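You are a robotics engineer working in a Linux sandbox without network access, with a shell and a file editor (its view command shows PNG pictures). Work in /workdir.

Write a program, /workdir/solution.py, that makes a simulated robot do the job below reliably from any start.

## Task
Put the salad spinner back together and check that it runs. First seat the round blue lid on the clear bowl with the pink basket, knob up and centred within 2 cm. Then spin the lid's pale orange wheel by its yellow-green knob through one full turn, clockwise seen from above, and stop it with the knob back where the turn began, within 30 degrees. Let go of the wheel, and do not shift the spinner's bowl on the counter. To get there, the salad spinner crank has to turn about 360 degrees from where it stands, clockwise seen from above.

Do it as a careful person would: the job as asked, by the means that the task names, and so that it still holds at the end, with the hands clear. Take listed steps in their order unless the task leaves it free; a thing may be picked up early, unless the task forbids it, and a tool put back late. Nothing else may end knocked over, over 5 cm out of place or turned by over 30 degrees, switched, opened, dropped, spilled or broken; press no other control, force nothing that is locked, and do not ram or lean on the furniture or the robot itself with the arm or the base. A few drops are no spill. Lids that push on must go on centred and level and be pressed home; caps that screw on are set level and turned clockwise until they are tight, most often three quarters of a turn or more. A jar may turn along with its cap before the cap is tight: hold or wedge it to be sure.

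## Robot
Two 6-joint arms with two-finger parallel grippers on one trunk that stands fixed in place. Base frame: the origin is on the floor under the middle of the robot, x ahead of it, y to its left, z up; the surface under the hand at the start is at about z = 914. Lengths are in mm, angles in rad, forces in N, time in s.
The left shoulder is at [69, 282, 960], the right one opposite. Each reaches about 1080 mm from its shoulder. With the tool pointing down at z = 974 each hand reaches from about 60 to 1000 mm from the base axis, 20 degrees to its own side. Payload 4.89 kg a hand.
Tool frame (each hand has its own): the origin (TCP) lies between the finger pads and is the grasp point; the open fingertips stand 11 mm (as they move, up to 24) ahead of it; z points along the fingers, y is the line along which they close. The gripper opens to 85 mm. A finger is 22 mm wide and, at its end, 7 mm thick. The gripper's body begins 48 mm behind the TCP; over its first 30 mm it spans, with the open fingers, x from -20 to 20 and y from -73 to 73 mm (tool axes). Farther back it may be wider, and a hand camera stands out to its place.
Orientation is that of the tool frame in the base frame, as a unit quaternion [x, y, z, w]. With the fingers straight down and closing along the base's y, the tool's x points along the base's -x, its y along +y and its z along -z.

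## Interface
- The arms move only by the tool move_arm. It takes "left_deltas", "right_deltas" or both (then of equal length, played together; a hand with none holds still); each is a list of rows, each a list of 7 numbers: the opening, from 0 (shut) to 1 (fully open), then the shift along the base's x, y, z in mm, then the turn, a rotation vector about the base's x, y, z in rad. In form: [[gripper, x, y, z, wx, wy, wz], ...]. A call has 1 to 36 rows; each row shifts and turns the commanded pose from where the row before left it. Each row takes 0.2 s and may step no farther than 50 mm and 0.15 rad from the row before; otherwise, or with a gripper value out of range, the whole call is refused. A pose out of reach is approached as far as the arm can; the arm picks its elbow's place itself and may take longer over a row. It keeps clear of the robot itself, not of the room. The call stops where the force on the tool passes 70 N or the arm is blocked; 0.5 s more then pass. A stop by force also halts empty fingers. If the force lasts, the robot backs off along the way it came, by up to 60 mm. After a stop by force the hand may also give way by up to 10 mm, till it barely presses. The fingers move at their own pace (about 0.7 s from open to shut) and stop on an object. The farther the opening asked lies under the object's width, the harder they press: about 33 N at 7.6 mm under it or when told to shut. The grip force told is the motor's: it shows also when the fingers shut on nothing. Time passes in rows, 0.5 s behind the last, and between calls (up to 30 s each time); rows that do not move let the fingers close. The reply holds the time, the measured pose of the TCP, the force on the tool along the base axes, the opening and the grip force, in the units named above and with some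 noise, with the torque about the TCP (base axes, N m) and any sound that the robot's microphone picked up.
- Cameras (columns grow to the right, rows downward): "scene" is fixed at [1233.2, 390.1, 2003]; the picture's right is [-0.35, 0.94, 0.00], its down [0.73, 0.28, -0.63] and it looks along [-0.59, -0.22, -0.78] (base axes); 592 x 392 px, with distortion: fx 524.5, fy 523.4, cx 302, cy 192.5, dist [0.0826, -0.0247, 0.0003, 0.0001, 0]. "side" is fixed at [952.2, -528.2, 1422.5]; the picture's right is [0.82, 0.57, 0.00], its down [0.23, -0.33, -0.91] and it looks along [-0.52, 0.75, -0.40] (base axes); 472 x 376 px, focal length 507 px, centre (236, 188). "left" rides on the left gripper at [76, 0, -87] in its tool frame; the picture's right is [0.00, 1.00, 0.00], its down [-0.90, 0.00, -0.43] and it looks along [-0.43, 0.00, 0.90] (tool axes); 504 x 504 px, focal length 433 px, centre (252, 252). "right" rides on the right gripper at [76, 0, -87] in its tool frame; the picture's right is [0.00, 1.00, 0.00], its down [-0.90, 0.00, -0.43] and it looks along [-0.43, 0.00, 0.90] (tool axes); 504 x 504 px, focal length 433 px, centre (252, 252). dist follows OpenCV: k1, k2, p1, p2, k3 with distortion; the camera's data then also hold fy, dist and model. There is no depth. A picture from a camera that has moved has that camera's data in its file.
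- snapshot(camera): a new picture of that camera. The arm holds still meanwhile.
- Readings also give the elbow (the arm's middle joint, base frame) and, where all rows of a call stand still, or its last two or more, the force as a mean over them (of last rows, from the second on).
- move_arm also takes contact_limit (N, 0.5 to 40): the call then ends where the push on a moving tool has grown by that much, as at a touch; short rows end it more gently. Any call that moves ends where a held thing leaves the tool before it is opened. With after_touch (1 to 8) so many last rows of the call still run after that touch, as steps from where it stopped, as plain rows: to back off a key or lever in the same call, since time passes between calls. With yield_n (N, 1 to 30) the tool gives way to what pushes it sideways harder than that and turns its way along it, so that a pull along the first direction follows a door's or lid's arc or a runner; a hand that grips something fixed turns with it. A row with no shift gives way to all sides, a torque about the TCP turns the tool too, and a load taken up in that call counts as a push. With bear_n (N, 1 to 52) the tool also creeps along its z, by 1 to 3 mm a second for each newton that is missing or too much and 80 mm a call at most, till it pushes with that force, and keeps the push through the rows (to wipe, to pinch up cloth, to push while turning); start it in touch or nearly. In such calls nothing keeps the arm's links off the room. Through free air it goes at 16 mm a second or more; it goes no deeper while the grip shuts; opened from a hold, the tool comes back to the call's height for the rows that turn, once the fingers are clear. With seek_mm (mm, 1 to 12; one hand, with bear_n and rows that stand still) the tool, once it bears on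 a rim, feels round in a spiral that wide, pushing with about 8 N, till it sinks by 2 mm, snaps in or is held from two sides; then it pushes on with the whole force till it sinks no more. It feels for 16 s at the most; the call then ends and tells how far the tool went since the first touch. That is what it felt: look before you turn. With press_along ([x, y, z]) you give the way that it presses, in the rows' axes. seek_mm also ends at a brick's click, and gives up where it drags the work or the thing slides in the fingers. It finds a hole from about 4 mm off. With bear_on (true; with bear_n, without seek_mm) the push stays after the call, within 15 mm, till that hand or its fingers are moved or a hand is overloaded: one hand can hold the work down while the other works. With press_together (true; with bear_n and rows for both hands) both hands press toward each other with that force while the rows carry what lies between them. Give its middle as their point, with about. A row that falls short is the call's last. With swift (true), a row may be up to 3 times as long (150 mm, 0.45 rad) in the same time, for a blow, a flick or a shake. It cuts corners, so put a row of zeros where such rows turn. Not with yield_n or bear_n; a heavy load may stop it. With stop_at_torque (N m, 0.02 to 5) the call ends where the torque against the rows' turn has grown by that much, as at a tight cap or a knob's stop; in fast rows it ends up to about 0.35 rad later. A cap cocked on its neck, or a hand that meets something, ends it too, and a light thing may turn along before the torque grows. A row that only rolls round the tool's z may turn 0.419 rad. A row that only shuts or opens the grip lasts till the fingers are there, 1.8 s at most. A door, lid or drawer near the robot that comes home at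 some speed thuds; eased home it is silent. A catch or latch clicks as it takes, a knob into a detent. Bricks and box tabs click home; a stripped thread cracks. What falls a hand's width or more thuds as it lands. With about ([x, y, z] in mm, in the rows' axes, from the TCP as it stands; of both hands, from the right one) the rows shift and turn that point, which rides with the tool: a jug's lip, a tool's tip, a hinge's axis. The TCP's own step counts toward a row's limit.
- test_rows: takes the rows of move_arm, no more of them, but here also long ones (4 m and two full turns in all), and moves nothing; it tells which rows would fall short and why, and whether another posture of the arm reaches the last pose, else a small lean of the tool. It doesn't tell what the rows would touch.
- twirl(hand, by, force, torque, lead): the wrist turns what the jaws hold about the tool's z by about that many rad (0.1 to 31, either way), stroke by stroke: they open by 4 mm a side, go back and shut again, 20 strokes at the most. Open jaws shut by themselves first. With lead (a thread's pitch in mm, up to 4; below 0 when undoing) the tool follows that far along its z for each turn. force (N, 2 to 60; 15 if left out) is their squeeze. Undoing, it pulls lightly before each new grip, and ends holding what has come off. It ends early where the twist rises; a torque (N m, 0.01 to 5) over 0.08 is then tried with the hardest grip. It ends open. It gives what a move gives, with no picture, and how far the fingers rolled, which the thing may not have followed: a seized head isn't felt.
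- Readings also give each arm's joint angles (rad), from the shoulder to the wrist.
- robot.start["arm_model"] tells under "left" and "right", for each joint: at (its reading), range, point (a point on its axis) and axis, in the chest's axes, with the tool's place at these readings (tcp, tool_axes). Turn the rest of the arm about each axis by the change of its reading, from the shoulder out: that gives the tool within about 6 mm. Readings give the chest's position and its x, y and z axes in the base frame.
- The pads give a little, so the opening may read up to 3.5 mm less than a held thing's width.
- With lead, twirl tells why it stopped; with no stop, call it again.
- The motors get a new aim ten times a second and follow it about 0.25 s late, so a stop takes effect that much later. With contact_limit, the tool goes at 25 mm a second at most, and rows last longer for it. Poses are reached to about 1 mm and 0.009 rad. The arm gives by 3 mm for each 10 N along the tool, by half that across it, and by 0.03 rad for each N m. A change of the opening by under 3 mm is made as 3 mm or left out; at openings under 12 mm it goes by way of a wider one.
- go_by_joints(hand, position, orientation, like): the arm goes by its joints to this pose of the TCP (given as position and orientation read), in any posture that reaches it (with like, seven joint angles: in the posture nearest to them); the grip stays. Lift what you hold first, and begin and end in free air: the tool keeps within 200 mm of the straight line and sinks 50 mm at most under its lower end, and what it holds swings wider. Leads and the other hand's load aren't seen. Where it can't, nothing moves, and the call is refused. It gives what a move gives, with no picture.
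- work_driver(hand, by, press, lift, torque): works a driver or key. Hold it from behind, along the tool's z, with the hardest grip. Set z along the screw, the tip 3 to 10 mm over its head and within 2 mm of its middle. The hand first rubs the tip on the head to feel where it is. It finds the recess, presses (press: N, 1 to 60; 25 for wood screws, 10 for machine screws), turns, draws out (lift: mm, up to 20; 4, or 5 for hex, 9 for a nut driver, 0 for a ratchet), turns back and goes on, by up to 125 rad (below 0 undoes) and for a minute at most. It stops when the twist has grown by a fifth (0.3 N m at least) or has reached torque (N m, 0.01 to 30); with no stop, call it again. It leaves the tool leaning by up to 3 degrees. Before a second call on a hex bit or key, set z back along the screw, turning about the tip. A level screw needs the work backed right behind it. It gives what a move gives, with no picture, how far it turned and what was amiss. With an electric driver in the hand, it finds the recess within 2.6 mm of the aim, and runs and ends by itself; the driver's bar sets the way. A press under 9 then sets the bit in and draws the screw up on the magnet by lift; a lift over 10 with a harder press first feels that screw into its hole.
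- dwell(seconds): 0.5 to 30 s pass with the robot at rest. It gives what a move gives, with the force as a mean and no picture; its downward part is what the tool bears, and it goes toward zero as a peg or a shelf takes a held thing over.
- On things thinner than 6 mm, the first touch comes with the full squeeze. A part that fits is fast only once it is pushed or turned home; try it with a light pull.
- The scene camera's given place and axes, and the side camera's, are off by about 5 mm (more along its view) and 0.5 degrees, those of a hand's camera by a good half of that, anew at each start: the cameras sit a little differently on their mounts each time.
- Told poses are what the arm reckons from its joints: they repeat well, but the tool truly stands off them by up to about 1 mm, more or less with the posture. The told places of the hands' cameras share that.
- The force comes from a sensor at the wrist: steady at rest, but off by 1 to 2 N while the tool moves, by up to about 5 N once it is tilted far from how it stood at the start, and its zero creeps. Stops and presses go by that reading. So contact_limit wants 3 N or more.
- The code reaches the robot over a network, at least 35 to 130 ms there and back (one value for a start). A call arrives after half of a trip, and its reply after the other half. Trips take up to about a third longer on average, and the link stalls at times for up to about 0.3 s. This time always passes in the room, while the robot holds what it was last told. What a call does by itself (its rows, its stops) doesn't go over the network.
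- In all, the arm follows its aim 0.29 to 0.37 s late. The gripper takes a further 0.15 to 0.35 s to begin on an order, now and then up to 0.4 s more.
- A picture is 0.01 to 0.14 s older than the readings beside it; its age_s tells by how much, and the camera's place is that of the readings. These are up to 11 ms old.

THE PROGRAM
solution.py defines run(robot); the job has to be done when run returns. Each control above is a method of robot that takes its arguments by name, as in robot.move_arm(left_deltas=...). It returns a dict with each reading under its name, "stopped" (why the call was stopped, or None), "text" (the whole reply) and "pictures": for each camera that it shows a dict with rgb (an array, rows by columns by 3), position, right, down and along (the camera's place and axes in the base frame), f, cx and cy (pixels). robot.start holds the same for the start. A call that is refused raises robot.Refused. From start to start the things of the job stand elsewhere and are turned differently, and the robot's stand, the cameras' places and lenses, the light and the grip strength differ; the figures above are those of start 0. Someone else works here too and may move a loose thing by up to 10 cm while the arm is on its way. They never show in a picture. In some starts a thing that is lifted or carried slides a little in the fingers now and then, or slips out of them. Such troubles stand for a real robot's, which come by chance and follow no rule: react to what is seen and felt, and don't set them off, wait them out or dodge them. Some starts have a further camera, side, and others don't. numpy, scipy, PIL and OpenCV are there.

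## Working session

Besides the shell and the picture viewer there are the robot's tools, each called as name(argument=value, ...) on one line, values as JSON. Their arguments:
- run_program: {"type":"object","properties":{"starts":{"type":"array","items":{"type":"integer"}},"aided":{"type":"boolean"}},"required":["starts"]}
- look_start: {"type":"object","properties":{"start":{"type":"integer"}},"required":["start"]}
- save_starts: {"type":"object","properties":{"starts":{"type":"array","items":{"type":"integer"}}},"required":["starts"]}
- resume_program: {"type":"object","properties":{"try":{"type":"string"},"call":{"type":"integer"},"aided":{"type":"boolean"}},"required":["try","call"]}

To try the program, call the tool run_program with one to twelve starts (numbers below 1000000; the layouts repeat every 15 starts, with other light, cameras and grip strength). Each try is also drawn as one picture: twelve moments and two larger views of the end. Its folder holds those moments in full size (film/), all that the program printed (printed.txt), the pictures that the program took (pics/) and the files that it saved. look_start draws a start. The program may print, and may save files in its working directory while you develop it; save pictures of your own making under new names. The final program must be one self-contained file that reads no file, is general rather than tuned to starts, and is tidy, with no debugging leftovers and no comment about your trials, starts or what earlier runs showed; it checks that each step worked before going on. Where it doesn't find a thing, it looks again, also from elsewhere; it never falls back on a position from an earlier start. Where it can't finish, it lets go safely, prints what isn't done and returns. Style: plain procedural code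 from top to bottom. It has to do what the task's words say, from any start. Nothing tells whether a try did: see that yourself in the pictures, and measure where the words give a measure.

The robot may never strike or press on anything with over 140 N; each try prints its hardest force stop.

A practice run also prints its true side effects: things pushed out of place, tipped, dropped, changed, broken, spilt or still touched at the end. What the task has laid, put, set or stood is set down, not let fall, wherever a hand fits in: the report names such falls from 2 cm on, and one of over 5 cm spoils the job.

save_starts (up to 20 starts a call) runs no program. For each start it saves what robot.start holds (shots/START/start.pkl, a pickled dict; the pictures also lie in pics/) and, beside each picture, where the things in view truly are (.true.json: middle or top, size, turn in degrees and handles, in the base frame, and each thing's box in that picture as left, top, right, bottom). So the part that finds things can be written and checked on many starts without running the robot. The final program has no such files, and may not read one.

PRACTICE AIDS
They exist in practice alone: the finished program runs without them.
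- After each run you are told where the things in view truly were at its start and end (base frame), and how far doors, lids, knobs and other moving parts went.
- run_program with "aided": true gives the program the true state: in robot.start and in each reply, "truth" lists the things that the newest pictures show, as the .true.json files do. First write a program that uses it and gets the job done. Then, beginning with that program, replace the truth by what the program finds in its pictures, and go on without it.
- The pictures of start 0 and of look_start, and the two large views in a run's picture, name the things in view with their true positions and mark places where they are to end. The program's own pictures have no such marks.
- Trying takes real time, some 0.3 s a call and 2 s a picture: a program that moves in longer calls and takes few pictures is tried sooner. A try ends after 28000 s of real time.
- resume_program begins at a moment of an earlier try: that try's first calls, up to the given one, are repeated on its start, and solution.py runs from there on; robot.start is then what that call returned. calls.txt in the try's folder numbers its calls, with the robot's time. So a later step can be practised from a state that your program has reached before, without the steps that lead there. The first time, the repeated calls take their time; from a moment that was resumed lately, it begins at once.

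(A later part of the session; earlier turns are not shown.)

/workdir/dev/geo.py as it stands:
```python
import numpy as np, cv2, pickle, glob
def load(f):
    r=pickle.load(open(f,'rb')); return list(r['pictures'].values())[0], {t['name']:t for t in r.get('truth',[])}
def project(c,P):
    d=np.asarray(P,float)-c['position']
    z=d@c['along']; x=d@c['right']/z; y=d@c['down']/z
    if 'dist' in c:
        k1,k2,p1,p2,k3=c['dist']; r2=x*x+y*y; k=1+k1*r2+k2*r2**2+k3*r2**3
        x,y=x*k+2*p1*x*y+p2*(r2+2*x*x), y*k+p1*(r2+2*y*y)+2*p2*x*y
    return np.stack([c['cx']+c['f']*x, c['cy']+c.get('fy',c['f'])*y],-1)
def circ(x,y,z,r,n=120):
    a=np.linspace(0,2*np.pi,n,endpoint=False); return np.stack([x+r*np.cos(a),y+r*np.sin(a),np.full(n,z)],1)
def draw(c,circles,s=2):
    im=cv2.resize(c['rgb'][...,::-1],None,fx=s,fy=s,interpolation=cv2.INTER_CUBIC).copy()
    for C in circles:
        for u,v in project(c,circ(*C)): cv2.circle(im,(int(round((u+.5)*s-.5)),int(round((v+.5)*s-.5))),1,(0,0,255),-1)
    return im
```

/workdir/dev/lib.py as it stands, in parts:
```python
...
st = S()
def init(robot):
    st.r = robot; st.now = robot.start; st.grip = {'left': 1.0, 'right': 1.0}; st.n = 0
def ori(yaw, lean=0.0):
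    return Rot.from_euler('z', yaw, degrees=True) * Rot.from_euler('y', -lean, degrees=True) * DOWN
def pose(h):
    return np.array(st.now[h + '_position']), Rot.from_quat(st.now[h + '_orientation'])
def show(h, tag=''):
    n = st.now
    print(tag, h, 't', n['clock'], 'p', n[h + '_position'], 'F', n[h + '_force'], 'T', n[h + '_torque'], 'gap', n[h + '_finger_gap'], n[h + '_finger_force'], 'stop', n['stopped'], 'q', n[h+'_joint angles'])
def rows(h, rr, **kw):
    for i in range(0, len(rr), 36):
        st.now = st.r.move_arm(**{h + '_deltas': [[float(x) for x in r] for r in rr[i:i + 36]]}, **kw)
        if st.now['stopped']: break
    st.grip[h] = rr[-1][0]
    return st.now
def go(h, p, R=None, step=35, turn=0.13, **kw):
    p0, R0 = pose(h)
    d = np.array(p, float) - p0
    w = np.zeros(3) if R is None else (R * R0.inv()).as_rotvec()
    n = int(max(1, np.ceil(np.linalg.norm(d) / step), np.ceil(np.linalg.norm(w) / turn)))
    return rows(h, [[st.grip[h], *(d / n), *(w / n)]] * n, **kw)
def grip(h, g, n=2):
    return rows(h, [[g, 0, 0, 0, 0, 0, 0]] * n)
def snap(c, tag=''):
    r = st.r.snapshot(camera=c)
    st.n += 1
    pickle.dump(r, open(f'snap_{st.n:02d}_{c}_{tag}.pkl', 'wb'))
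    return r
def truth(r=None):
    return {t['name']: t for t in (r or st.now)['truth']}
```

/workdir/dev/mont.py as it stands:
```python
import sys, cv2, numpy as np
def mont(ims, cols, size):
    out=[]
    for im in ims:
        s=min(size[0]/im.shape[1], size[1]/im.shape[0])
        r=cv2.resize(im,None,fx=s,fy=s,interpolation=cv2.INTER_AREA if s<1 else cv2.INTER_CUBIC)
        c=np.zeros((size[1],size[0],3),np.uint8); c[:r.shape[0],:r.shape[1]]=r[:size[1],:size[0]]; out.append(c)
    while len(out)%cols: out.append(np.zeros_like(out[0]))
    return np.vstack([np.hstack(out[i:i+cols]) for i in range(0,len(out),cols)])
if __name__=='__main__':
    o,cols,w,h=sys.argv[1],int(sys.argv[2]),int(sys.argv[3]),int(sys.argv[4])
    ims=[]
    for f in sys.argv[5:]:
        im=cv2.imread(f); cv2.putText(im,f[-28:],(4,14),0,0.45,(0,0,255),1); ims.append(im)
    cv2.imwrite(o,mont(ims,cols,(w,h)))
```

View /workdir/dev/m.png

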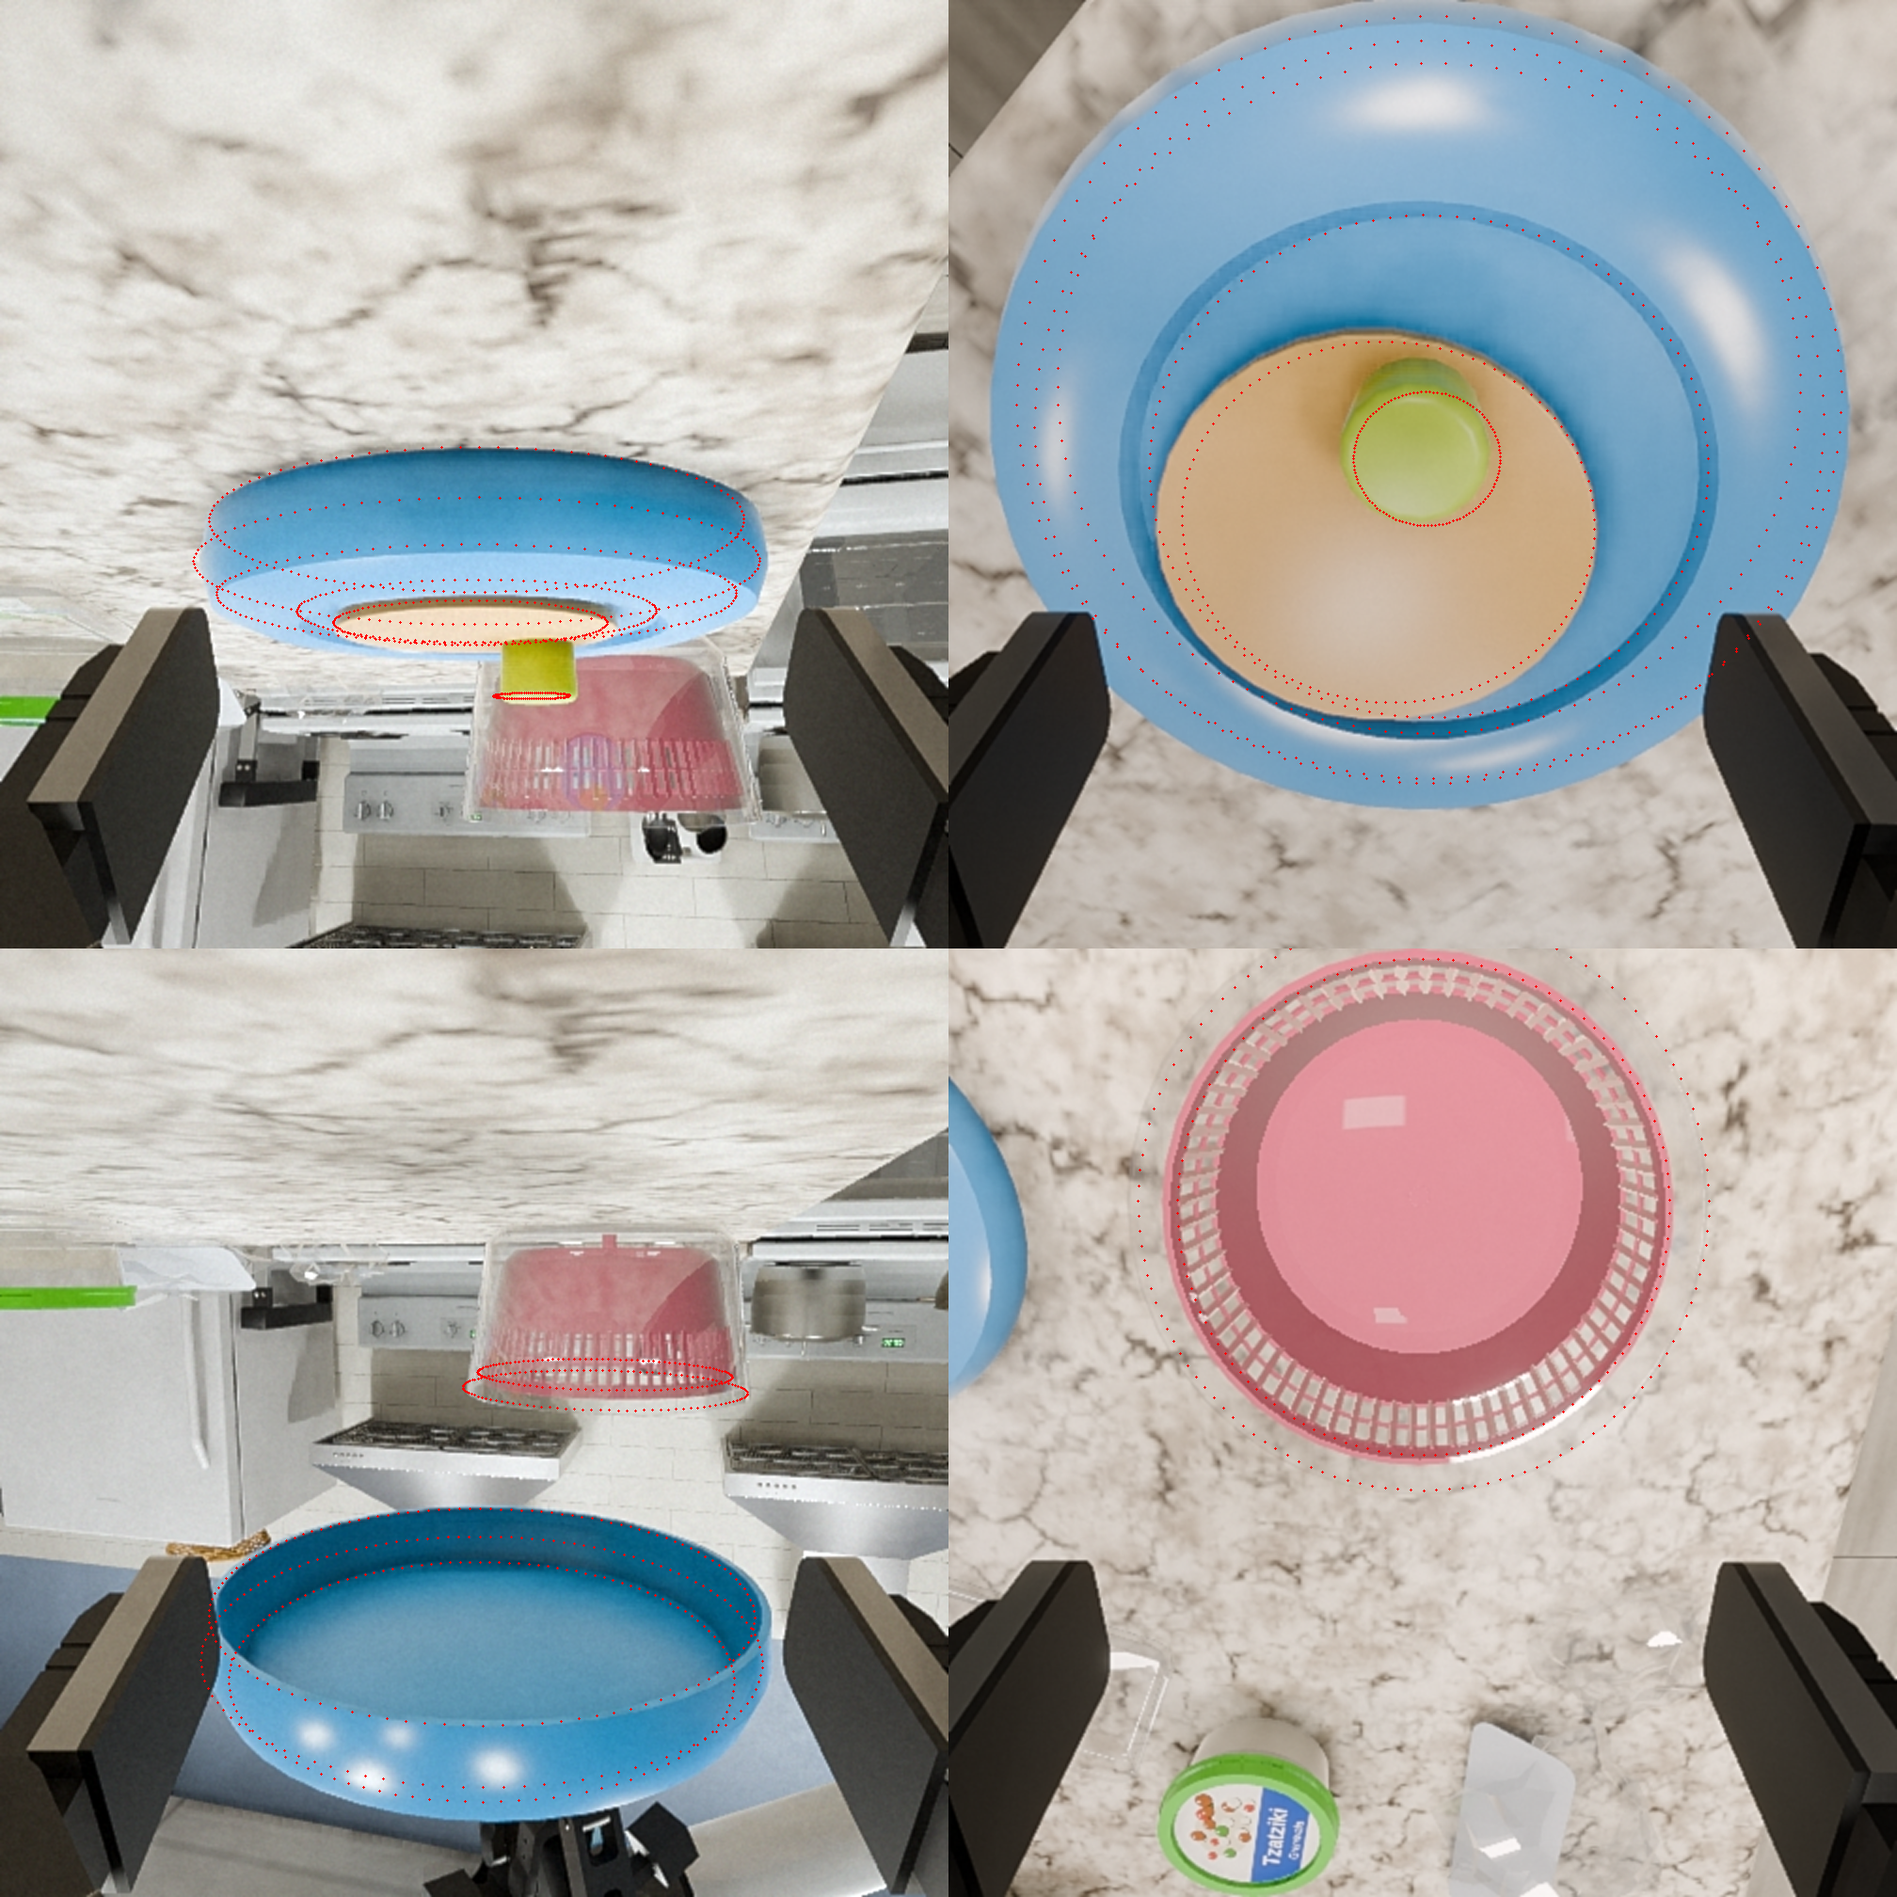

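```bash
cd /workdir; cat > dev/e2.py <<'E'
def run(robot):
    init(robot); st.grip['left']=0.0
    st.now = robot.dwell(seconds=0.6)
    lid = np.array([596,-50,1101.]); bowl=np.array([582,284,978.])
    p,R = pose('left')
    off = p-lid
    go('left', [bowl[0]+off[0], bowl[1]+off[1], 1149.5], step=20); show('left')
    go('right', [bowl[0]-40, bowl[1]-230, 1060], ori(80, 60)); show('right')
    go('left', [bowl[0]+off[0], bowl[1]+off[1], 1115], step=10); show('left')
    snap('right','above'); print(truth(snap('side'))['salad spinner lid'])
    for k in range(16):
        rows('left', [[0,0,0,-2,0,0,0],[0]*7,[0]*7,[0]*7]); show('left')
        if st.now['left_force'][2]>12: break
    snap('right','down'); print(truth(snap('side'))['salad spinner lid'])
    grip('left',0.5); show('left')
    snap('right','open'); print(truth(snap('side'))['salad spinner lid'])
    p,R = pose('left')
    go('left', p+[0,0,80]); snap('left','after'); print(truth(snap('side')))
E
cat dev/lib.py dev/e2.py > solution.py
```

```text
(no output)
```

resume_program(try="002_start0", call=28, aided=true)

```text
start 0: the program ran to its end; ended at 55 s after 22 calls; force stops 0; side effects: none; picture: runs/003_start0/film.png
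truly, at the start (base frame, mm): salad spinner lid middle [596.0, -49.0, 931.0], turned 121.0 degrees; salad spinner middle [582.0, 284.0, 978.0], turned -81.0 degrees; salad spinner crank middle [590.0, -55.0, 956.0], turned to 0.0 degrees (shut 0.0, open 360.0); salad spinner basket middle [582.0, 284.0, 969.0], turned to -0.0 degrees (shut 0.0, open 360.0); gallon jar lid middle [722.0, -462.0, 1158.0], turned 0.0 degrees
truly, at the end (base frame, mm): salad spinner lid middle [582.0, 284.0, 1057.0], turned 121.0 degrees; salad spinner middle [582.0, 284.0, 978.0], turned -80.0 degrees; salad spinner crank middle [577.0, 277.0, 1082.0], turned to -0.1 degrees (shut 0.0, open 360.0); salad spinner basket middle [582.0, 284.0, 969.0], turned to -0.0 degrees (shut 0.0, open 360.0); clear tray lid middle [915.0, 15.0, 923.0], turned -22.0 degrees; crumpled cling film middle [878.0, 415.0, 939.0], turned 10.0 degrees
truly, parts that move: salad spinner crank turns from 0 (shut) to 360 (open) degrees: 0 at the start, -0.9 to 0.3 on the way, -0.1 at the end; salad spinner basket turns from 0 (shut) to 360 (open) degrees: -0 at the start, -0 to -0 on the way, -0 at the end; utensil top drawer slides from 0 (shut) to 292 (open) mm: 0 at the start, 0 to 0 on the way, 0 at the end; oil drawer slides from 0 (shut) to 292 (open) mm: 0 at the start, 0 to 0 on the way, 0 at the end
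42, 1.663, 1.573, -0.782]
 left t 44.5 p [562.7, 302.1, 1107.3] F [-0.5, 0.3, -1.1] T [0.01, -0.1, 0.01] gap 33.2 33.2 stop None q [-0.03, 0.016, 0.0, 1.646, 1.669, 1.574, -0.782]
 left t 46.1 p [562.2, 301.9, 1106.4] F [-1.5, -1.0, 2.3] T [0.21, -0.35, -0.05] gap 33.2 32.6 stop None q [-0.028, 0.014, 0.0, 1.655, 1.681, 1.58, -0.782]
 left t 47.7 p [562.3, 301.4, 1105.6] F [-2.2, -1.7, 6.0] T [0.36, -0.48, -0.07] gap 33.2 33.2 stop None q [-0.028, 0.012, 0.0, 1.658, 1.686, 1.578, -0.784]
 left t 49.3 p [562.3, 301.4, 1105.5] F [-2.4, -0.5, 8.5] T [0.31, -0.44, -0.07] gap 33.2 32.3 stop None q [-0.028, 0.012, 0.0, 1.658, 1.686, 1.578, -0.784]
 left t 50.9 p [562.1, 301.4, 1105.1] F [-3.4, -0.3, 12.3] T [0.31, -0.42, -0.07] gap 33.2 31.8 stop None q [-0.028, 0.012, 0.0, 1.66, 1.688, 1.576, -0.785]
{'name': 'salad spinner lid', 'centre': [583.0, 284.0, 1057.0], 'size': [236.0, 236.0, 34.0], 'yaw': 121.0, 'tilt': 1, 'foot_top_z': [1037.0, 1077.0], 'handles': [[525.0, 380.0, 1059.0]]}
 left t 53.5 p [562.1, 301.3, 1105.2] F [-0.3, -0.1, 0.1] T [0.01, -0.07, 0.01] gap 42.9 0.0 stop None q [-0.03, 0.014, 0.0, 1.656, 1.679, 1.573, -0.787]
{'name': 'salad spinner lid', 'centre': [582.0, 284.0, 1057.0], 'size': [236.0, 236.0, 34.0], 'yaw': 121.0, 'tilt': 1, 'foot_top_z': [1038.0, 1075.0], 'handles': [[525.0, 380.0, 1059.0]]}
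{'salad spinner lid': {'name': 'salad spinner lid', 'centre': [582.0, 284.0, 1057.0], 'size': [236.0, 236.0, 34.0], 'yaw': 121.0, 'tilt': 1, 'foot_top_z': [1038.0, 1075.0], 'handles': [[525.0, 380.0, 1059.0]]}, 'salad spinner': {'name': 'salad spinner', 'centre': [582.0, 284.0, 978.0], 'size': [226.0, 226.0, 128.0], 'yaw': -80.0, 'tilt': 0, 'foot_top_z': [914.0, 1042.0]}, 'salad spinner crank': {'name': 'salad spinner crank', 'centre': [577.0, 277.0, 1082.0], 'handles': [[562.0, 302.0, 1096.0]], 'moves': 'turns', 'axis': [0.01, 0.01, -1.0], 'pivot': [581.0, 269.0, 1076.0], 'now': -0.1, 'shut_open': [0.0, 360.0]}, 'salad spinner basket': {'name': 'salad spinner basket', 'centre': [582.0, 284.0, 969.0], 'moves': 'turns', 'axis': [0.0, 0.0, 1.0], 'pivot': [582.0, 284.0, 914.0], 'now': -0.0, 'shut_open': [0.0, 360.0]}, 'clear tray lid': {'name': 'clear tray lid', 'centre': [915.0, 15.0, 923.0], 'size': [125.0, 170.0, 18.0], 'yaw': -22.0, 'tilt': 0, 'foot_top_z': [914.0, 932.0]}, 'crumpled cling film': {'name': 'crumpled cling film', 'centre': [878.0, 415.0, 939.0], 'size': [100.0, 120.0, 50.0], 'yaw': 10.0, 'tilt': 0, 'foot_top_z': [914.0, 964.0]}}
```

```bash
cd /workdir; cut -c1-200 runs/003_start0/printed.txt | head -12; ls runs/003_start0/pics/*.png; python3 dev/mont.py dev/m.png 4 480 480 $(ls runs/003_start0/pics/*.png | tail -8)
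```

```text
 left t 33.6 p [562.7, 301.2, 1150.0] F [-0.6, 0.0, -2.5] T [0.02, -0.05, 0.0] gap 33.2 32.6 stop None q [-0.03, 0.014, 0.0, 1.539, 1.557, 1.573, -0.78]
 right t 36.4 p [542.1, 54.2, 1060.0] F [-0.9, -2.4, -0.7] T [0.32, -0.05, -0.08] gap 85.3 0.0 stop None q [0.279, 0.284, 0.0, 1.972, 2.911, 0.674, -0.794]
 left t 38.0 p [562.6, 302.1, 1114.9] F [-0.9, 0.0, -1.6] T [0.02, -0.11, 0.01] gap 33.2 33.2 stop None q [-0.031, 0.016, 0.0, 1.628, 1.648, 1.573, -0.782]
{'name': 'salad spinner lid', 'centre': [582.0, 284.0, 1066.0], 'size': [236.0, 236.0, 34.0], 'yaw': 120.0, 'tilt': 0, 'foot_top_z': [1049.0, 1084.0], 'handles': [[526.0, 381.0, 1069.0]]}
 left t 39.8 p [562.5, 301.9, 1113.1] F [-0.9, 0.0, -1.8] T [0.03, -0.12, 0.02] gap 33.2 33.0 stop None q [-0.031, 0.016, 0.0, 1.632, 1.653, 1.573, -0.782]
 left t 41.4 p [562.5, 302.0, 1111.0] F [-1.0, 0.3, -1.6] T [0.0, -0.13, 0.0] gap 33.2 32.7 stop None q [-0.031, 0.016, 0.0, 1.637, 1.656, 1.573, -0.782]
 left t 43.0 p [562.3, 301.9, 1108.6] F [-0.3, -0.4, -1.7] T [0.09, -0.05, 0.01] gap 33.2 32.7 stop None q [-0.031, 0.017, 0.0, 1.642, 1.663, 1.573, -0.782]
 left t 44.5 p [562.7, 302.1, 1107.3] F [-0.5, 0.3, -1.1] T [0.01, -0.1, 0.01] gap 33.2 33.2 stop None q [-0.03, 0.016, 0.0, 1.646, 1.669, 1.574, -0.782]
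 left t 46.1 p [562.2, 301.9, 1106.4] F [-1.5, -1.0, 2.3] T [0.21, -0.35, -0.05] gap 33.2 32.6 stop None q [-0.028, 0.014, 0.0, 1.655, 1.681, 1.58, -0.782]
 left t 47.7 p [562.3, 301.4, 1105.6] F [-2.2, -1.7, 6.0] T [0.36, -0.48, -0.07] gap 33.2 33.2 stop None q [-0.028, 0.012, 0.0, 1.658, 1.686, 1.578, -0.784]
 left t 49.3 p [562.3, 301.4, 1105.5] F [-2.4, -0.5, 8.5] T [0.31, -0.44, -0.07] gap 33.2 32.3 stop None q [-0.028, 0.012, 0.0, 1.658, 1.686, 1.578, -0.784]
 left t 50.9 p [562.1, 301.4, 1105.1] F [-3.4, -0.3, 12.3] T [0.31, -0.42, -0.07] gap 33.2 31.8 stop None q [-0.028, 0.012, 0.0, 1.66, 1.688, 1.576, -0.785]
runs/003_start0/pics/039_right.png
runs/003_start0/pics/040_side.png
runs/003_start0/pics/051_right.png
runs/003_start0/pics/052_side.png
runs/003_start0/pics/055_right.png
runs/003_start0/pics/056_side.png
runs/003_start0/pics/058_left.png
runs/003_start0/pics/059_side.png
```

View /workdir/dev/m.png

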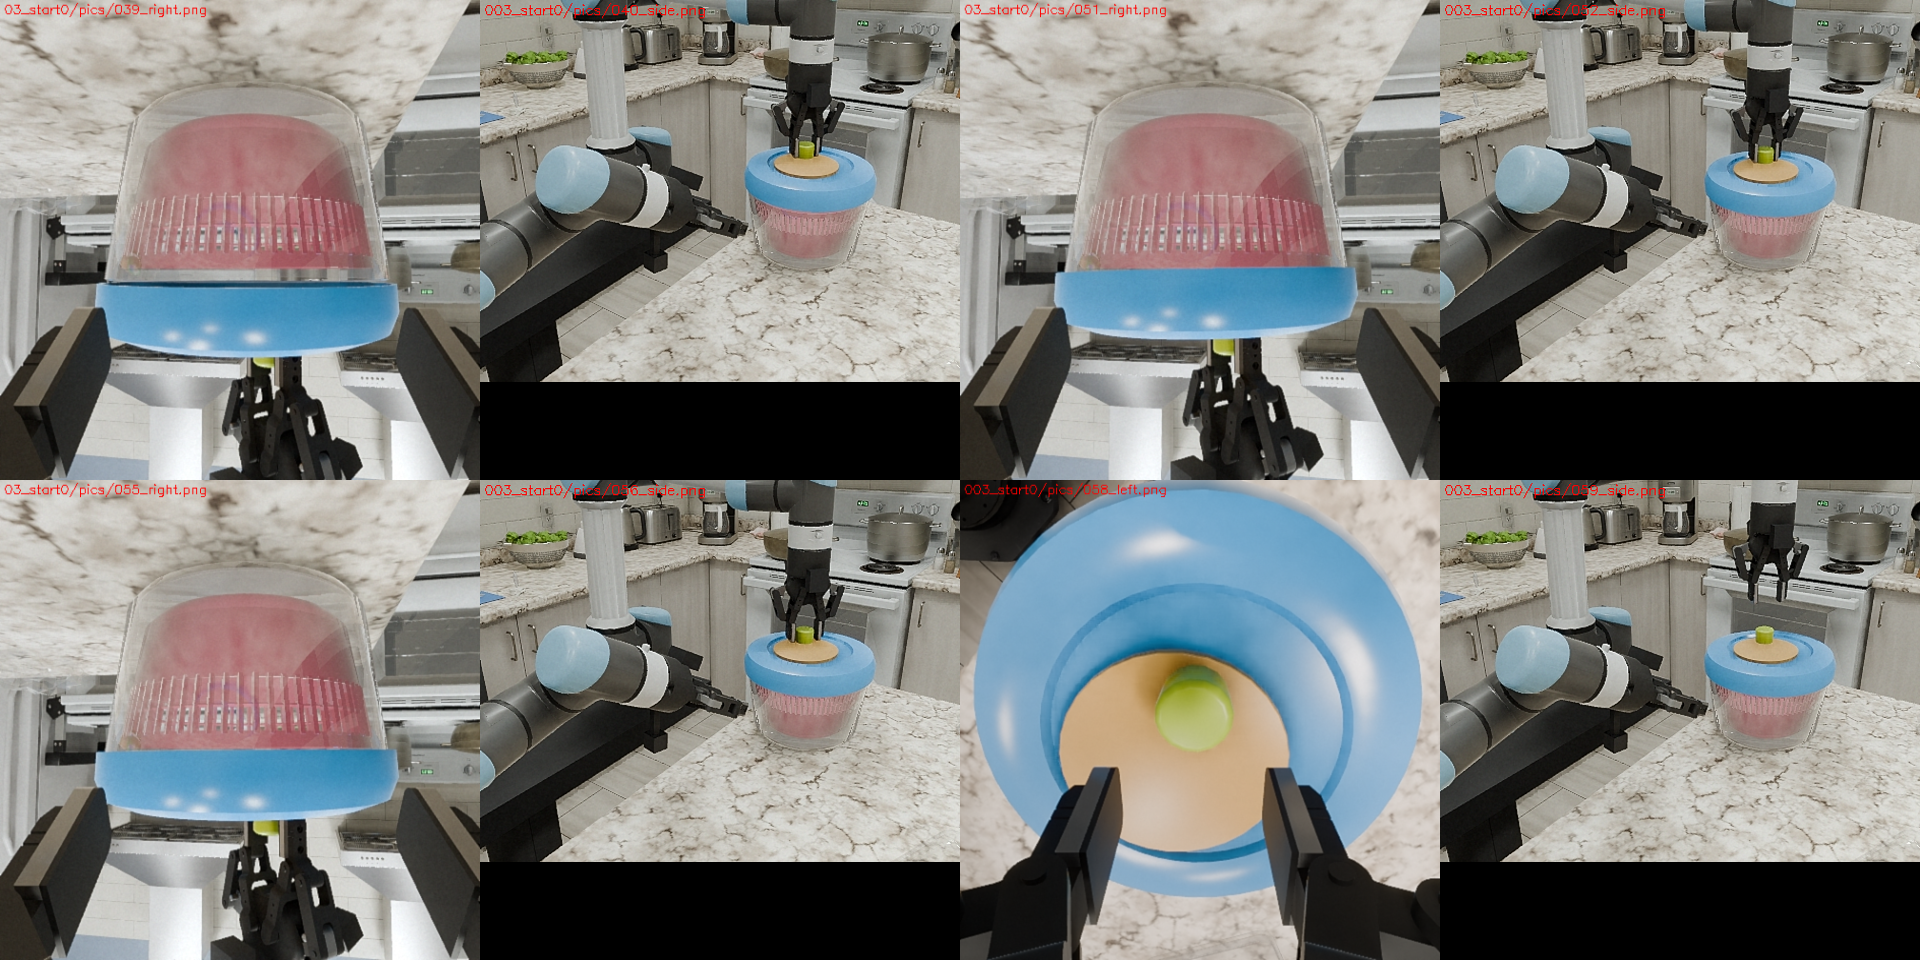

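```bash
cd /workdir; sed -n 28,36p runs/003_start0/calls.txt; cat > dev/e3.py <<'E'
def run(robot):
    init(robot); st.grip['left']=0.0
    st.now = robot.dwell(seconds=1.0); show('left')
    F0=np.array(st.now['left_force']); T0=np.array(st.now['left_torque'])
    p0,R = pose('left')
    for dx,dy in [(0,0),(1,1),(2,2),(3.5,3.5),(-1,-1),(-2,-2),(-3.5,-3.5),(2,-2),(-2,2),(8,0),(0,-15)]:
        go('left', p0+[dx,dy,0], R)
        go('left', p0+[dx,dy,-40], R, step=1.2, contact_limit=3)
        st.now = robot.dwell(seconds=0.6)
        p,_=pose('left')
        t=truth(robot.snapshot(camera='side'))
        l=t['salad spinner lid']
        print((dx,dy), p-p0, 'F',np.array(st.now['left_force'])-F0,'T',np.array(st.now['left_torque'])-T0, l['centre'], l['foot_top_z'], t['salad spinner crank']['axis'], t['salad spinner']['centre'])
        go('left', [p[0],p[1],p0[2]], R, step=8)
E
cat dev/lib.py dev/e3.py > solution.py
```

```text
28 28.3 s dwell
29 29.5 s dwell
30 33.6 s move_arm
31 36.4 s move_arm
32 38.0 s move_arm
33 38.1 s snapshot
34 38.2 s snapshot
35 39.8 s move_arm
36 41.4 s move_arm
```

resume_program(try="003_start0", call=32, aided=true)

```text
start 0: the program ran to its end; ended at 102 s after 56 calls; force stops 0; side effects: spinner crank is still touched; picture: runs/004_start0/film.png
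truly, at the start (base frame, mm): salad spinner lid middle [596.0, -49.0, 931.0], turned 121.0 degrees; salad spinner middle [582.0, 284.0, 978.0], turned -81.0 degrees; salad spinner crank middle [590.0, -55.0, 956.0], turned to 0.0 degrees (shut 0.0, open 360.0); salad spinner basket middle [582.0, 284.0, 969.0], turned to -0.0 degrees (shut 0.0, open 360.0); gallon jar lid middle [722.0, -462.0, 1158.0], turned 0.0 degrees
truly, at the end (base frame, mm): salad spinner lid middle [583.0, 269.0, 1066.0], turned 120.0 degrees; salad spinner middle [582.0, 284.0, 978.0], turned -80.0 degrees; salad spinner crank middle [577.0, 263.0, 1092.0], turned to -0.3 degrees (shut 0.0, open 360.0); salad spinner basket middle [582.0, 284.0, 969.0], turned to 0.0 degrees (shut 0.0, open 360.0); crumpled cling film middle [878.0, 415.0, 939.0], turned 10.0 degrees; clear tray lid middle [915.0, 15.0, 923.0], turned -22.0 degrees
truly, parts that move: salad spinner crank turns from 0 (shut) to 360 (open) degrees: 0 at the start, -0.9 to 0.4 on the way, -0.3 at the end; salad spinner basket turns from 0 (shut) to 360 (open) degrees: -0 at the start, -0 to -0 on the way, 0 at the end
 left t 39.6 p [562.8, 301.8, 1114.8] F [-0.9, 0.1, -1.3] T [0.01, -0.1, 0.02] gap 33.2 33.2 stop None q [-0.031, 0.016, 0.0, 1.628, 1.648, 1.573, -0.782]
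(0, 0) [-0.2  0.3 -7.7] F [0.  0.7 0.7] T [ 0.04 -0.15 -0.01] [583.0, 284.0, 1059.0] [1041.0, 1077.0] [0.0, 0.01, -1.0] [582.0, 284.0, 978.0]
(1, 1) [ 1.4  0.9 -7.7] F [ 0.4 -0.1  1.6] T [ 0.15 -0.07 -0.01] [584.0, 285.0, 1059.0] [1041.0, 1077.0] [0.01, 0.0, -1.0] [582.0, 284.0, 978.0]
(2, 2) [ 2.1  1.4 -7.5] F [ 0.4 -0.4  0.6] T [ 0.06 -0.04 -0.04] [585.0, 285.0, 1059.0] [1041.0, 1077.0] [0.01, 0.0, -1.0] [582.0, 284.0, 978.0]
(3.5, 3.5) [ 3.2  3.6 -6.7] F [0.7 0.  0.7] T [ 0.04  0.11 -0.01] [586.0, 288.0, 1059.0] [1042.0, 1076.0] [0.0, 0.0, -1.0] [582.0, 284.0, 978.0]
(-1, -1) [-1.1 -1.3 -6.7] F [ 0.4  0.5 -0.5] T [-0.11  0.05 -0.01] [581.0, 283.0, 1059.0] [1042.0, 1077.0] [0.0, 0.0, -1.0] [582.0, 284.0, 978.0]
(-2, -2) [-1.4 -1.  -6.2] F [ 0.8  0.5 -0.2] T [-0.1   0.14 -0.01] [581.0, 283.0, 1060.0] [1042.0, 1078.0] [0.0, 0.0, -1.0] [582.0, 284.0, 978.0]
(-3.5, -3.5) [-3.3 -4.  -6.9] F [-0.1  0.5  0.9] T [-0.15 -0.07 -0.02] [579.0, 280.0, 1059.0] [1042.0, 1077.0] [0.0, 0.0, -1.0] [582.0, 284.0, 978.0]
(2, -2) [ 2.4 -1.7 -8. ] F [ 0.4 -0.2 -0.3] T [ 0.02  0.03 -0.03] [586.0, 282.0, 1059.0] [1039.0, 1078.0] [0.01, -0.01, -1.0] [582.0, 284.0, 978.0]
(-2, 2) [-2.2  2.  -6.8] F [0.5 0.1 0. ] T [ 0.    0.11 -0.02] [581.0, 286.0, 1060.0] [1042.0, 1077.0] [0.0, 0.0, -1.0] [582.0, 284.0, 978.0]
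(8, 0) [ 7.4 -0.5 -7.2] F [0.5 0.  0.7] T [ 0.04  0.01 -0.03] [591.0, 283.0, 1059.0] [1041.0, 1077.0] [0.0, 0.0, -1.0] [582.0, 284.0, 978.0]
(0, -15) [ -0.1 -14.9  -6.7] F [ 0.5 -0.2  0.5] T [0.   0.09 0.  ] [583.0, 269.0, 1060.0] [1042.0, 1078.0] [0.0, 0.0, -1.0] [582.0, 284.0, 978.0]
```

```bash
cd /workdir/dev; cat > g2.py <<'E'
from geo import *
D='../runs/003_start0/'
def rect(c,X,z0,z1,s=4):
    # picture of the upright plane through the axis, square to the view
    v=np.array(X)-c['position'][:2]; Dd=np.linalg.norm(v); v/=Dd; n=np.array([-v[1],v[0]])
    R=np.arange(-135,135,1/s); Z=np.arange(z1,z0,-1/s)
    RR,ZZ=np.meshgrid(R,Z)
    # tangent point of the circle with that radius
    t=RR/Dd; a=-RR*t; b=RR*np.sqrt(1-t*t)
    P=np.stack([X[0]+a*v[0]+b*n[0],X[1]+a*v[1]+b*n[1],ZZ],-1)
    uv=project(c,P).astype(np.float32)
    im=cv2.remap(c['rgb'][...,::-1],uv[...,0],uv[...,1],cv2.INTER_CUBIC).copy()
    for r in (-120,-110,-100,100,110,120):
        x=int((r+135)*s); im[::6,x]=(0,0,255)
    for z in range(int(z0/10)*10+10,z1,10):
        y=int((z1-z)*s); im[y,::12]=(0,0,255); cv2.putText(im,str(z),(0,y),0,.4,(0,0,255))
    return im
ims=[]
for f in sorted(glob.glob(D+'snap*right*')):
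    c,T=load(f); ims.append(rect(c,(582,284),1005,1100,6))
cv2.imwrite('m.png',np.vstack([ims[0],ims[2]]))
E
python3 g2.py
```

```text
(no output)
```

View /workdir/dev/m.png

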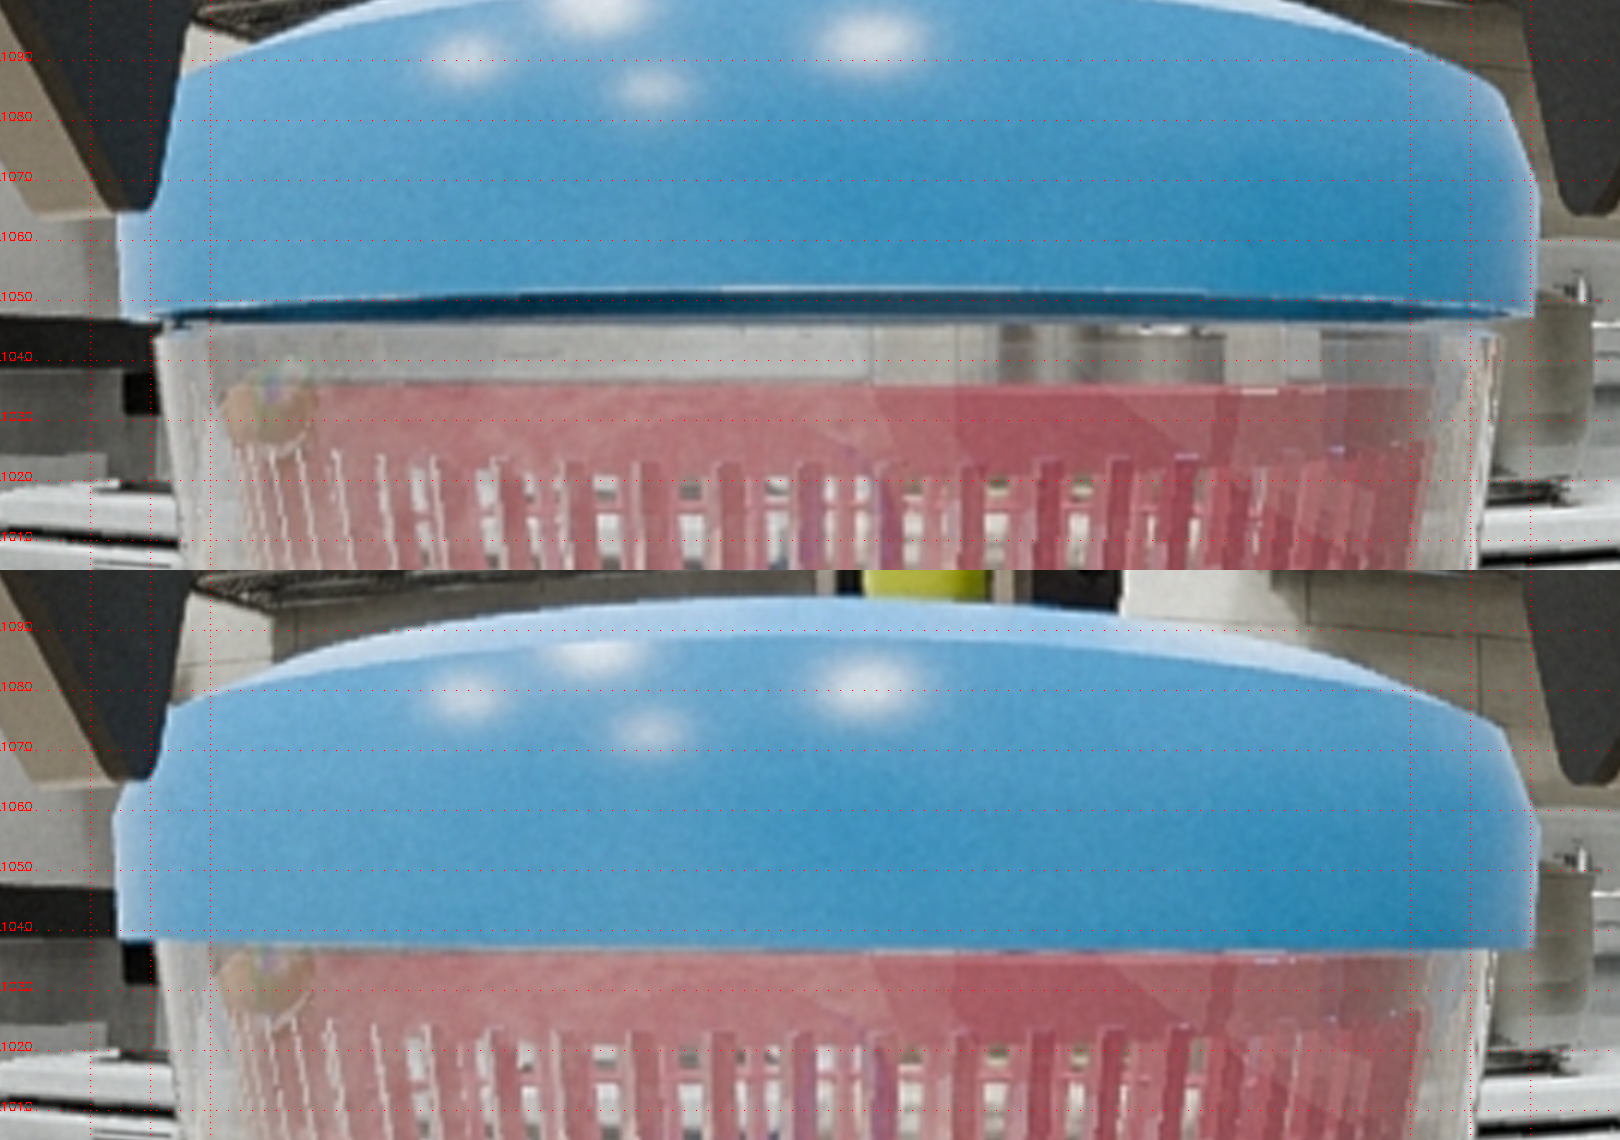

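```bash
cd /workdir; cat > dev/e4.py <<'E'
def rep(tag):
    t=truth(st.r.snapshot(camera='side')); l=t['salad spinner lid']; show('left',tag)
    print('   ', l['centre'], l['foot_top_z'], l['yaw'], t['salad spinner crank']['axis'], t['salad spinner crank']['now'], t['salad spinner']['centre'], t['salad spinner']['yaw'])
def run(robot):
    init(robot); st.grip['left']=0.0
    st.now = robot.dwell(seconds=1.0); show('left')
    p0,R = pose('left')
    go('left', p0+[0,0,-40], R, step=1.2, contact_limit=3); rep('touch')
    rows('left', [[0]*7]*10, bear_n=8, seek_mm=4); print(st.now['text'].split('\n')[-3:], [k for k in st.now if not k.startswith(('left','right'))]); rep('seek')
    rows('left', [[0]*7]*15, bear_n=25); rep('press')
    snap('right','press')
    rows('left', [[0]*7]*15, bear_n=45); rep('press')
    snap('right','press')
    rows('left', [[0]*7]*15, bear_n=2); rep('ease')
    grip('left',0.5); rep('open')
    snap('right','open')
E
cat dev/lib.py dev/e4.py > solution.py
```

```text
(no output)
```

resume_program(try="003_start0", call=32, aided=true)

```text
start 0: the program ran to its end; ended at 73 s after 16 calls; force stops 0; side effects: none; picture: runs/005_start0/film.png
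truly, at the start (base frame, mm): salad spinner lid middle [596.0, -49.0, 931.0], turned 121.0 degrees; salad spinner middle [582.0, 284.0, 978.0], turned -81.0 degrees; salad spinner crank middle [590.0, -55.0, 956.0], turned to 0.0 degrees (shut 0.0, open 360.0); salad spinner basket middle [582.0, 284.0, 969.0], turned to -0.0 degrees (shut 0.0, open 360.0); gallon jar lid middle [722.0, -462.0, 1158.0], turned 0.0 degrees
truly, at the end (base frame, mm): salad spinner lid middle [581.0, 283.0, 1057.0], turned 122.0 degrees; salad spinner middle [581.0, 283.0, 978.0], turned -79.0 degrees; salad spinner crank middle [576.0, 277.0, 1082.0], turned to 2.0 degrees (shut 0.0, open 360.0); salad spinner basket middle [581.0, 283.0, 969.0], turned to -2.8 degrees (shut 0.0, open 360.0); crumpled cling film middle [878.0, 415.0, 939.0], turned 10.0 degrees; clear tray lid middle [915.0, 15.0, 923.0], turned -22.0 degrees
truly, parts that move: salad spinner crank turns from 0 (shut) to 360 (open) degrees: 0 at the start, -0.9 to 2 on the way, 2 at the end; salad spinner basket turns from 0 (shut) to 360 (open) degrees: -0 at the start, -2.8 to -0 on the way, -2.8 at the end
 left t 39.6 p [562.8, 301.8, 1114.8] F [-0.9, 0.1, -1.3] T [0.01, -0.1, 0.02] gap 33.2 33.2 stop None q [-0.031, 0.016, 0.0, 1.628, 1.648, 1.573, -0.782]
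touch left t 42.1 p [562.5, 302.0, 1107.3] F [-0.7, 0.4, -0.6] T [0.07, -0.21, 0.01] gap 33.2 32.6 stop stopped in row 10 (left hand): the force on the tool changed by as much as was asked; the commanded pose now lies on the row's line, as far along as the tool got q [-0.03, 0.016, 0.0, 1.648, 1.67, 1.576, -0.78]
    [583.0, 284.0, 1059.0] [1041.0, 1077.0] 120.0 [0.0, 0.01, -1.0] -0.4 [582.0, 284.0, 978.0] -80.0
['the left tool went since the first touch: [-0.7, -1.1, -1.6]', 'chest position: [-0.1, -0.1, 960.0]', 'chest axes: [[1.0, 0.0, 0.0001], [0.0, 1.0, 0.0001], [-0.0001, -0.0001, 1.0]]'] ['stopped', 'text', 'clock', 'the left tool went since the first touch', 'chest position', 'chest axes', 'truth', 'pictures']
seek left t 59.6 p [562.0, 300.7, 1104.3] F [1.1, -0.7, 6.8] T [-0.32, 0.06, 0.03] gap 33.2 33.2 stop None q [-0.03, 0.016, 0.0, 1.656, 1.677, 1.569, -0.787]
    [582.0, 283.0, 1057.0] [1038.0, 1075.0] 122.0 [0.01, 0.0, -1.0] 1.4 [582.0, 283.0, 978.0] -79.0
press left t 63.5 p [562.1, 301.1, 1104.1] F [-1.7, -1.6, 21.8] T [0.03, -0.1, -0.06] gap 33.2 32.6 stop None q [-0.033, 0.012, 0.0, 1.663, 1.688, 1.566, -0.801]
    [581.0, 283.0, 1057.0] [1038.0, 1075.0] 122.0 [0.01, 0.0, -1.0] 1.9 [582.0, 283.0, 978.0] -79.0
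press left t 67.4 p [561.9, 301.0, 1103.9] F [-3.0, -0.4, 43.6] T [-0.28, 0.05, -0.12] gap 33.2 33.2 stop None q [-0.033, 0.009, 0.0, 1.669, 1.698, 1.566, -0.805]
    [581.0, 283.0, 1057.0] [1037.0, 1076.0] 121.0 [0.01, 0.0, -1.0] 1.9 [582.0, 283.0, 978.0] -79.0
ease left t 71.4 p [561.6, 301.8, 1104.2] F [-1.8, 1.1, 0.2] T [0.1, -0.42, -0.02] gap 33.2 33.2 stop None q [-0.031, 0.014, 0.0, 1.658, 1.681, 1.571, -0.799]
    [581.0, 283.0, 1057.0] [1039.0, 1075.0] 121.0 [0.01, 0.0, -1.0] 1.5 [581.0, 283.0, 978.0] -79.0
open left t 73.1 p [561.4, 301.7, 1103.8] F [-0.2, 0.4, -0.2] T [-0.05, -0.04, 0.03] gap 42.9 0.1 stop None q [-0.031, 0.016, 0.0, 1.656, 1.676, 1.571, -0.799]
    [581.0, 283.0, 1057.0] [1039.0, 1075.0] 122.0 [0.01, 0.0, -1.0] 2.0 [581.0, 283.0, 978.0] -79.0
```

```bash
cd /workdir; cat > dev/e5.py <<'E'
def tr():
    return truth(st.r.snapshot(camera='side'))
def run(robot):
    init(robot); st.grip['left']=0.0
    p0,R0 = pose('left')
    for dx,dy,yaw in [(0,0,0),(0,0,4),(0,0,8),(0,0,12),(0,0,16),(1.5,0,0),(3,0,0),(5,0,0),(8,0,0),(-3,0,0),(0,3,0),(0,-3,0),(0,-6,0),(14,0,0)]:
        p,_=pose('left')
        R=Rot.from_euler('z',yaw,degrees=True)*R0
        go('left', p, R)
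        t=tr(); l=np.array(t['salad spinner lid']['centre']); b=np.array(t['salad spinner']['centre'])
        p,_=pose('left')
        q=p+[b[0]+dx-l[0], b[1]+dy-l[1], 0]
        go('left', q, R)
        go('left', q+[0,0,-40], R, step=1.2, contact_limit=4)
        grip('left',0.5)
        t=tr(); l=t['salad spinner lid']; c=t['salad spinner crank']
        print((dx,dy,yaw), 'off',np.array(l['centre'])-t['salad spinner']['centre'], l['foot_top_z'], l['yaw'], c['axis'], c['now'], t['salad spinner']['centre'], t['salad spinner']['yaw'], t['salad spinner basket']['now'])
        k=np.array(c['handles'][0])
        go('left', k+[0,0,9.5], R)
        grip('left',0)
        go('left', [k[0],k[1],p0[2]], R, step=5)
E
cat dev/lib.py dev/e5.py > solution.py
```

```text
(no output)
```

resume_program(try="003_start0", call=32, aided=true)

```text
start 0: the program ran to its end; ended at 181 s after 126 calls; force stops 0; side effects: spinner crank is still touched; picture: runs/006_start0/film.png
truly, at the start (base frame, mm): salad spinner lid middle [596.0, -49.0, 931.0], turned 121.0 degrees; salad spinner middle [582.0, 284.0, 978.0], turned -81.0 degrees; salad spinner crank middle [590.0, -55.0, 956.0], turned to 0.0 degrees (shut 0.0, open 360.0); salad spinner basket middle [582.0, 284.0, 969.0], turned to -0.0 degrees (shut 0.0, open 360.0); gallon jar lid middle [722.0, -462.0, 1158.0], turned 0.0 degrees
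truly, at the end (base frame, mm): salad spinner lid middle [598.0, 281.0, 1066.0], turned 122.0 degrees; salad spinner middle [585.0, 282.0, 978.0], turned -80.0 degrees; salad spinner crank middle [592.0, 274.0, 1092.0], turned to -2.2 degrees (shut 0.0, open 360.0); salad spinner basket middle [585.0, 282.0, 969.0], turned to -0.1 degrees (shut 0.0, open 360.0); crumpled cling film middle [878.0, 415.0, 939.0], turned 10.0 degrees; clear tray lid middle [915.0, 15.0, 923.0], turned -22.0 degrees
truly, parts that move: salad spinner crank turns from 0 (shut) to 360 (open) degrees: 0 at the start, -3.7 to 4.8 on the way, -2.2 at the end; salad spinner basket turns from 0 (shut) to 360 (open) degrees: -0 at the start, -0.2 to 0.2 on the way, -0.1 at the end
(0, 0, 0) off [ 0.  0. 79.] [1038.0, 1076.0] 120.0 [0.0, 0.01, -1.0] 0.9 [582.0, 284.0, 978.0] -81.0 0.1
(0, 0, 4) off [ 0.  0. 78.] [1038.0, 1075.0] 124.0 [0.0, 0.01, -1.0] 0.4 [582.0, 284.0, 978.0] -81.0 0.1
(0, 0, 8) off [-1.  1. 80.] [1038.0, 1078.0] 129.0 [-0.01, 0.02, -1.0] 0.2 [582.0, 284.0, 978.0] -81.0 0.1
(0, 0, 12) off [ 0.  2. 80.] [1037.0, 1078.0] 133.0 [0.01, 0.02, -1.0] 1.6 [583.0, 283.0, 978.0] -80.0 0.1
(0, 0, 16) off [ 0.  0. 79.] [1038.0, 1076.0] 136.0 [0.0, 0.01, -1.0] 0.9 [583.0, 283.0, 978.0] -80.0 0.2
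(1.5, 0, 0) off [ 2.  0. 80.] [1037.0, 1078.0] 122.0 [0.02, 0.0, -1.0] 2.0 [583.0, 283.0, 978.0] -80.0 0.1
(3, 0, 0) off [ 3.  0. 80.] [1036.0, 1079.0] 122.0 [0.03, 0.0, -1.0] 1.7 [583.0, 283.0, 978.0] -80.0 0.1
(5, 0, 0) off [ 4.  1. 80.] [1036.0, 1079.0] 123.0 [0.03, 0.01, -1.0] 4.0 [584.0, 282.0, 978.0] -80.0 -0.2
(8, 0, 0) off [ 8.  0. 80.] [1036.0, 1081.0] 124.0 [0.03, 0.0, -1.0] 4.8 [584.0, 282.0, 978.0] -80.0 -0.2
(-3, 0, 0) off [-5.  0. 80.] [1036.0, 1080.0] 125.0 [-0.03, 0.0, -1.0] 1.4 [584.0, 282.0, 978.0] -80.0 -0.2
(0, 3, 0) off [ 0.  4. 80.] [1036.0, 1079.0] 125.0 [0.0, 0.03, -1.0] 1.2 [584.0, 282.0, 978.0] -80.0 -0.1
(0, -3, 0) off [ 0. -3. 80.] [1036.0, 1079.0] 124.0 [0.0, -0.03, -1.0] -1.3 [585.0, 282.0, 978.0] -80.0 -0.2
(0, -6, 0) off [ 2. -6. 80.] [1037.0, 1080.0] 124.0 [0.01, -0.03, -1.0] -2.2 [585.0, 282.0, 978.0] -80.0 -0.1
(14, 0, 0) off [12. -1. 80.] [1035.0, 1082.0] 122.0 [0.04, 0.0, -1.0] -2.0 [585.0, 282.0, 978.0] -80.0 -0.1
```

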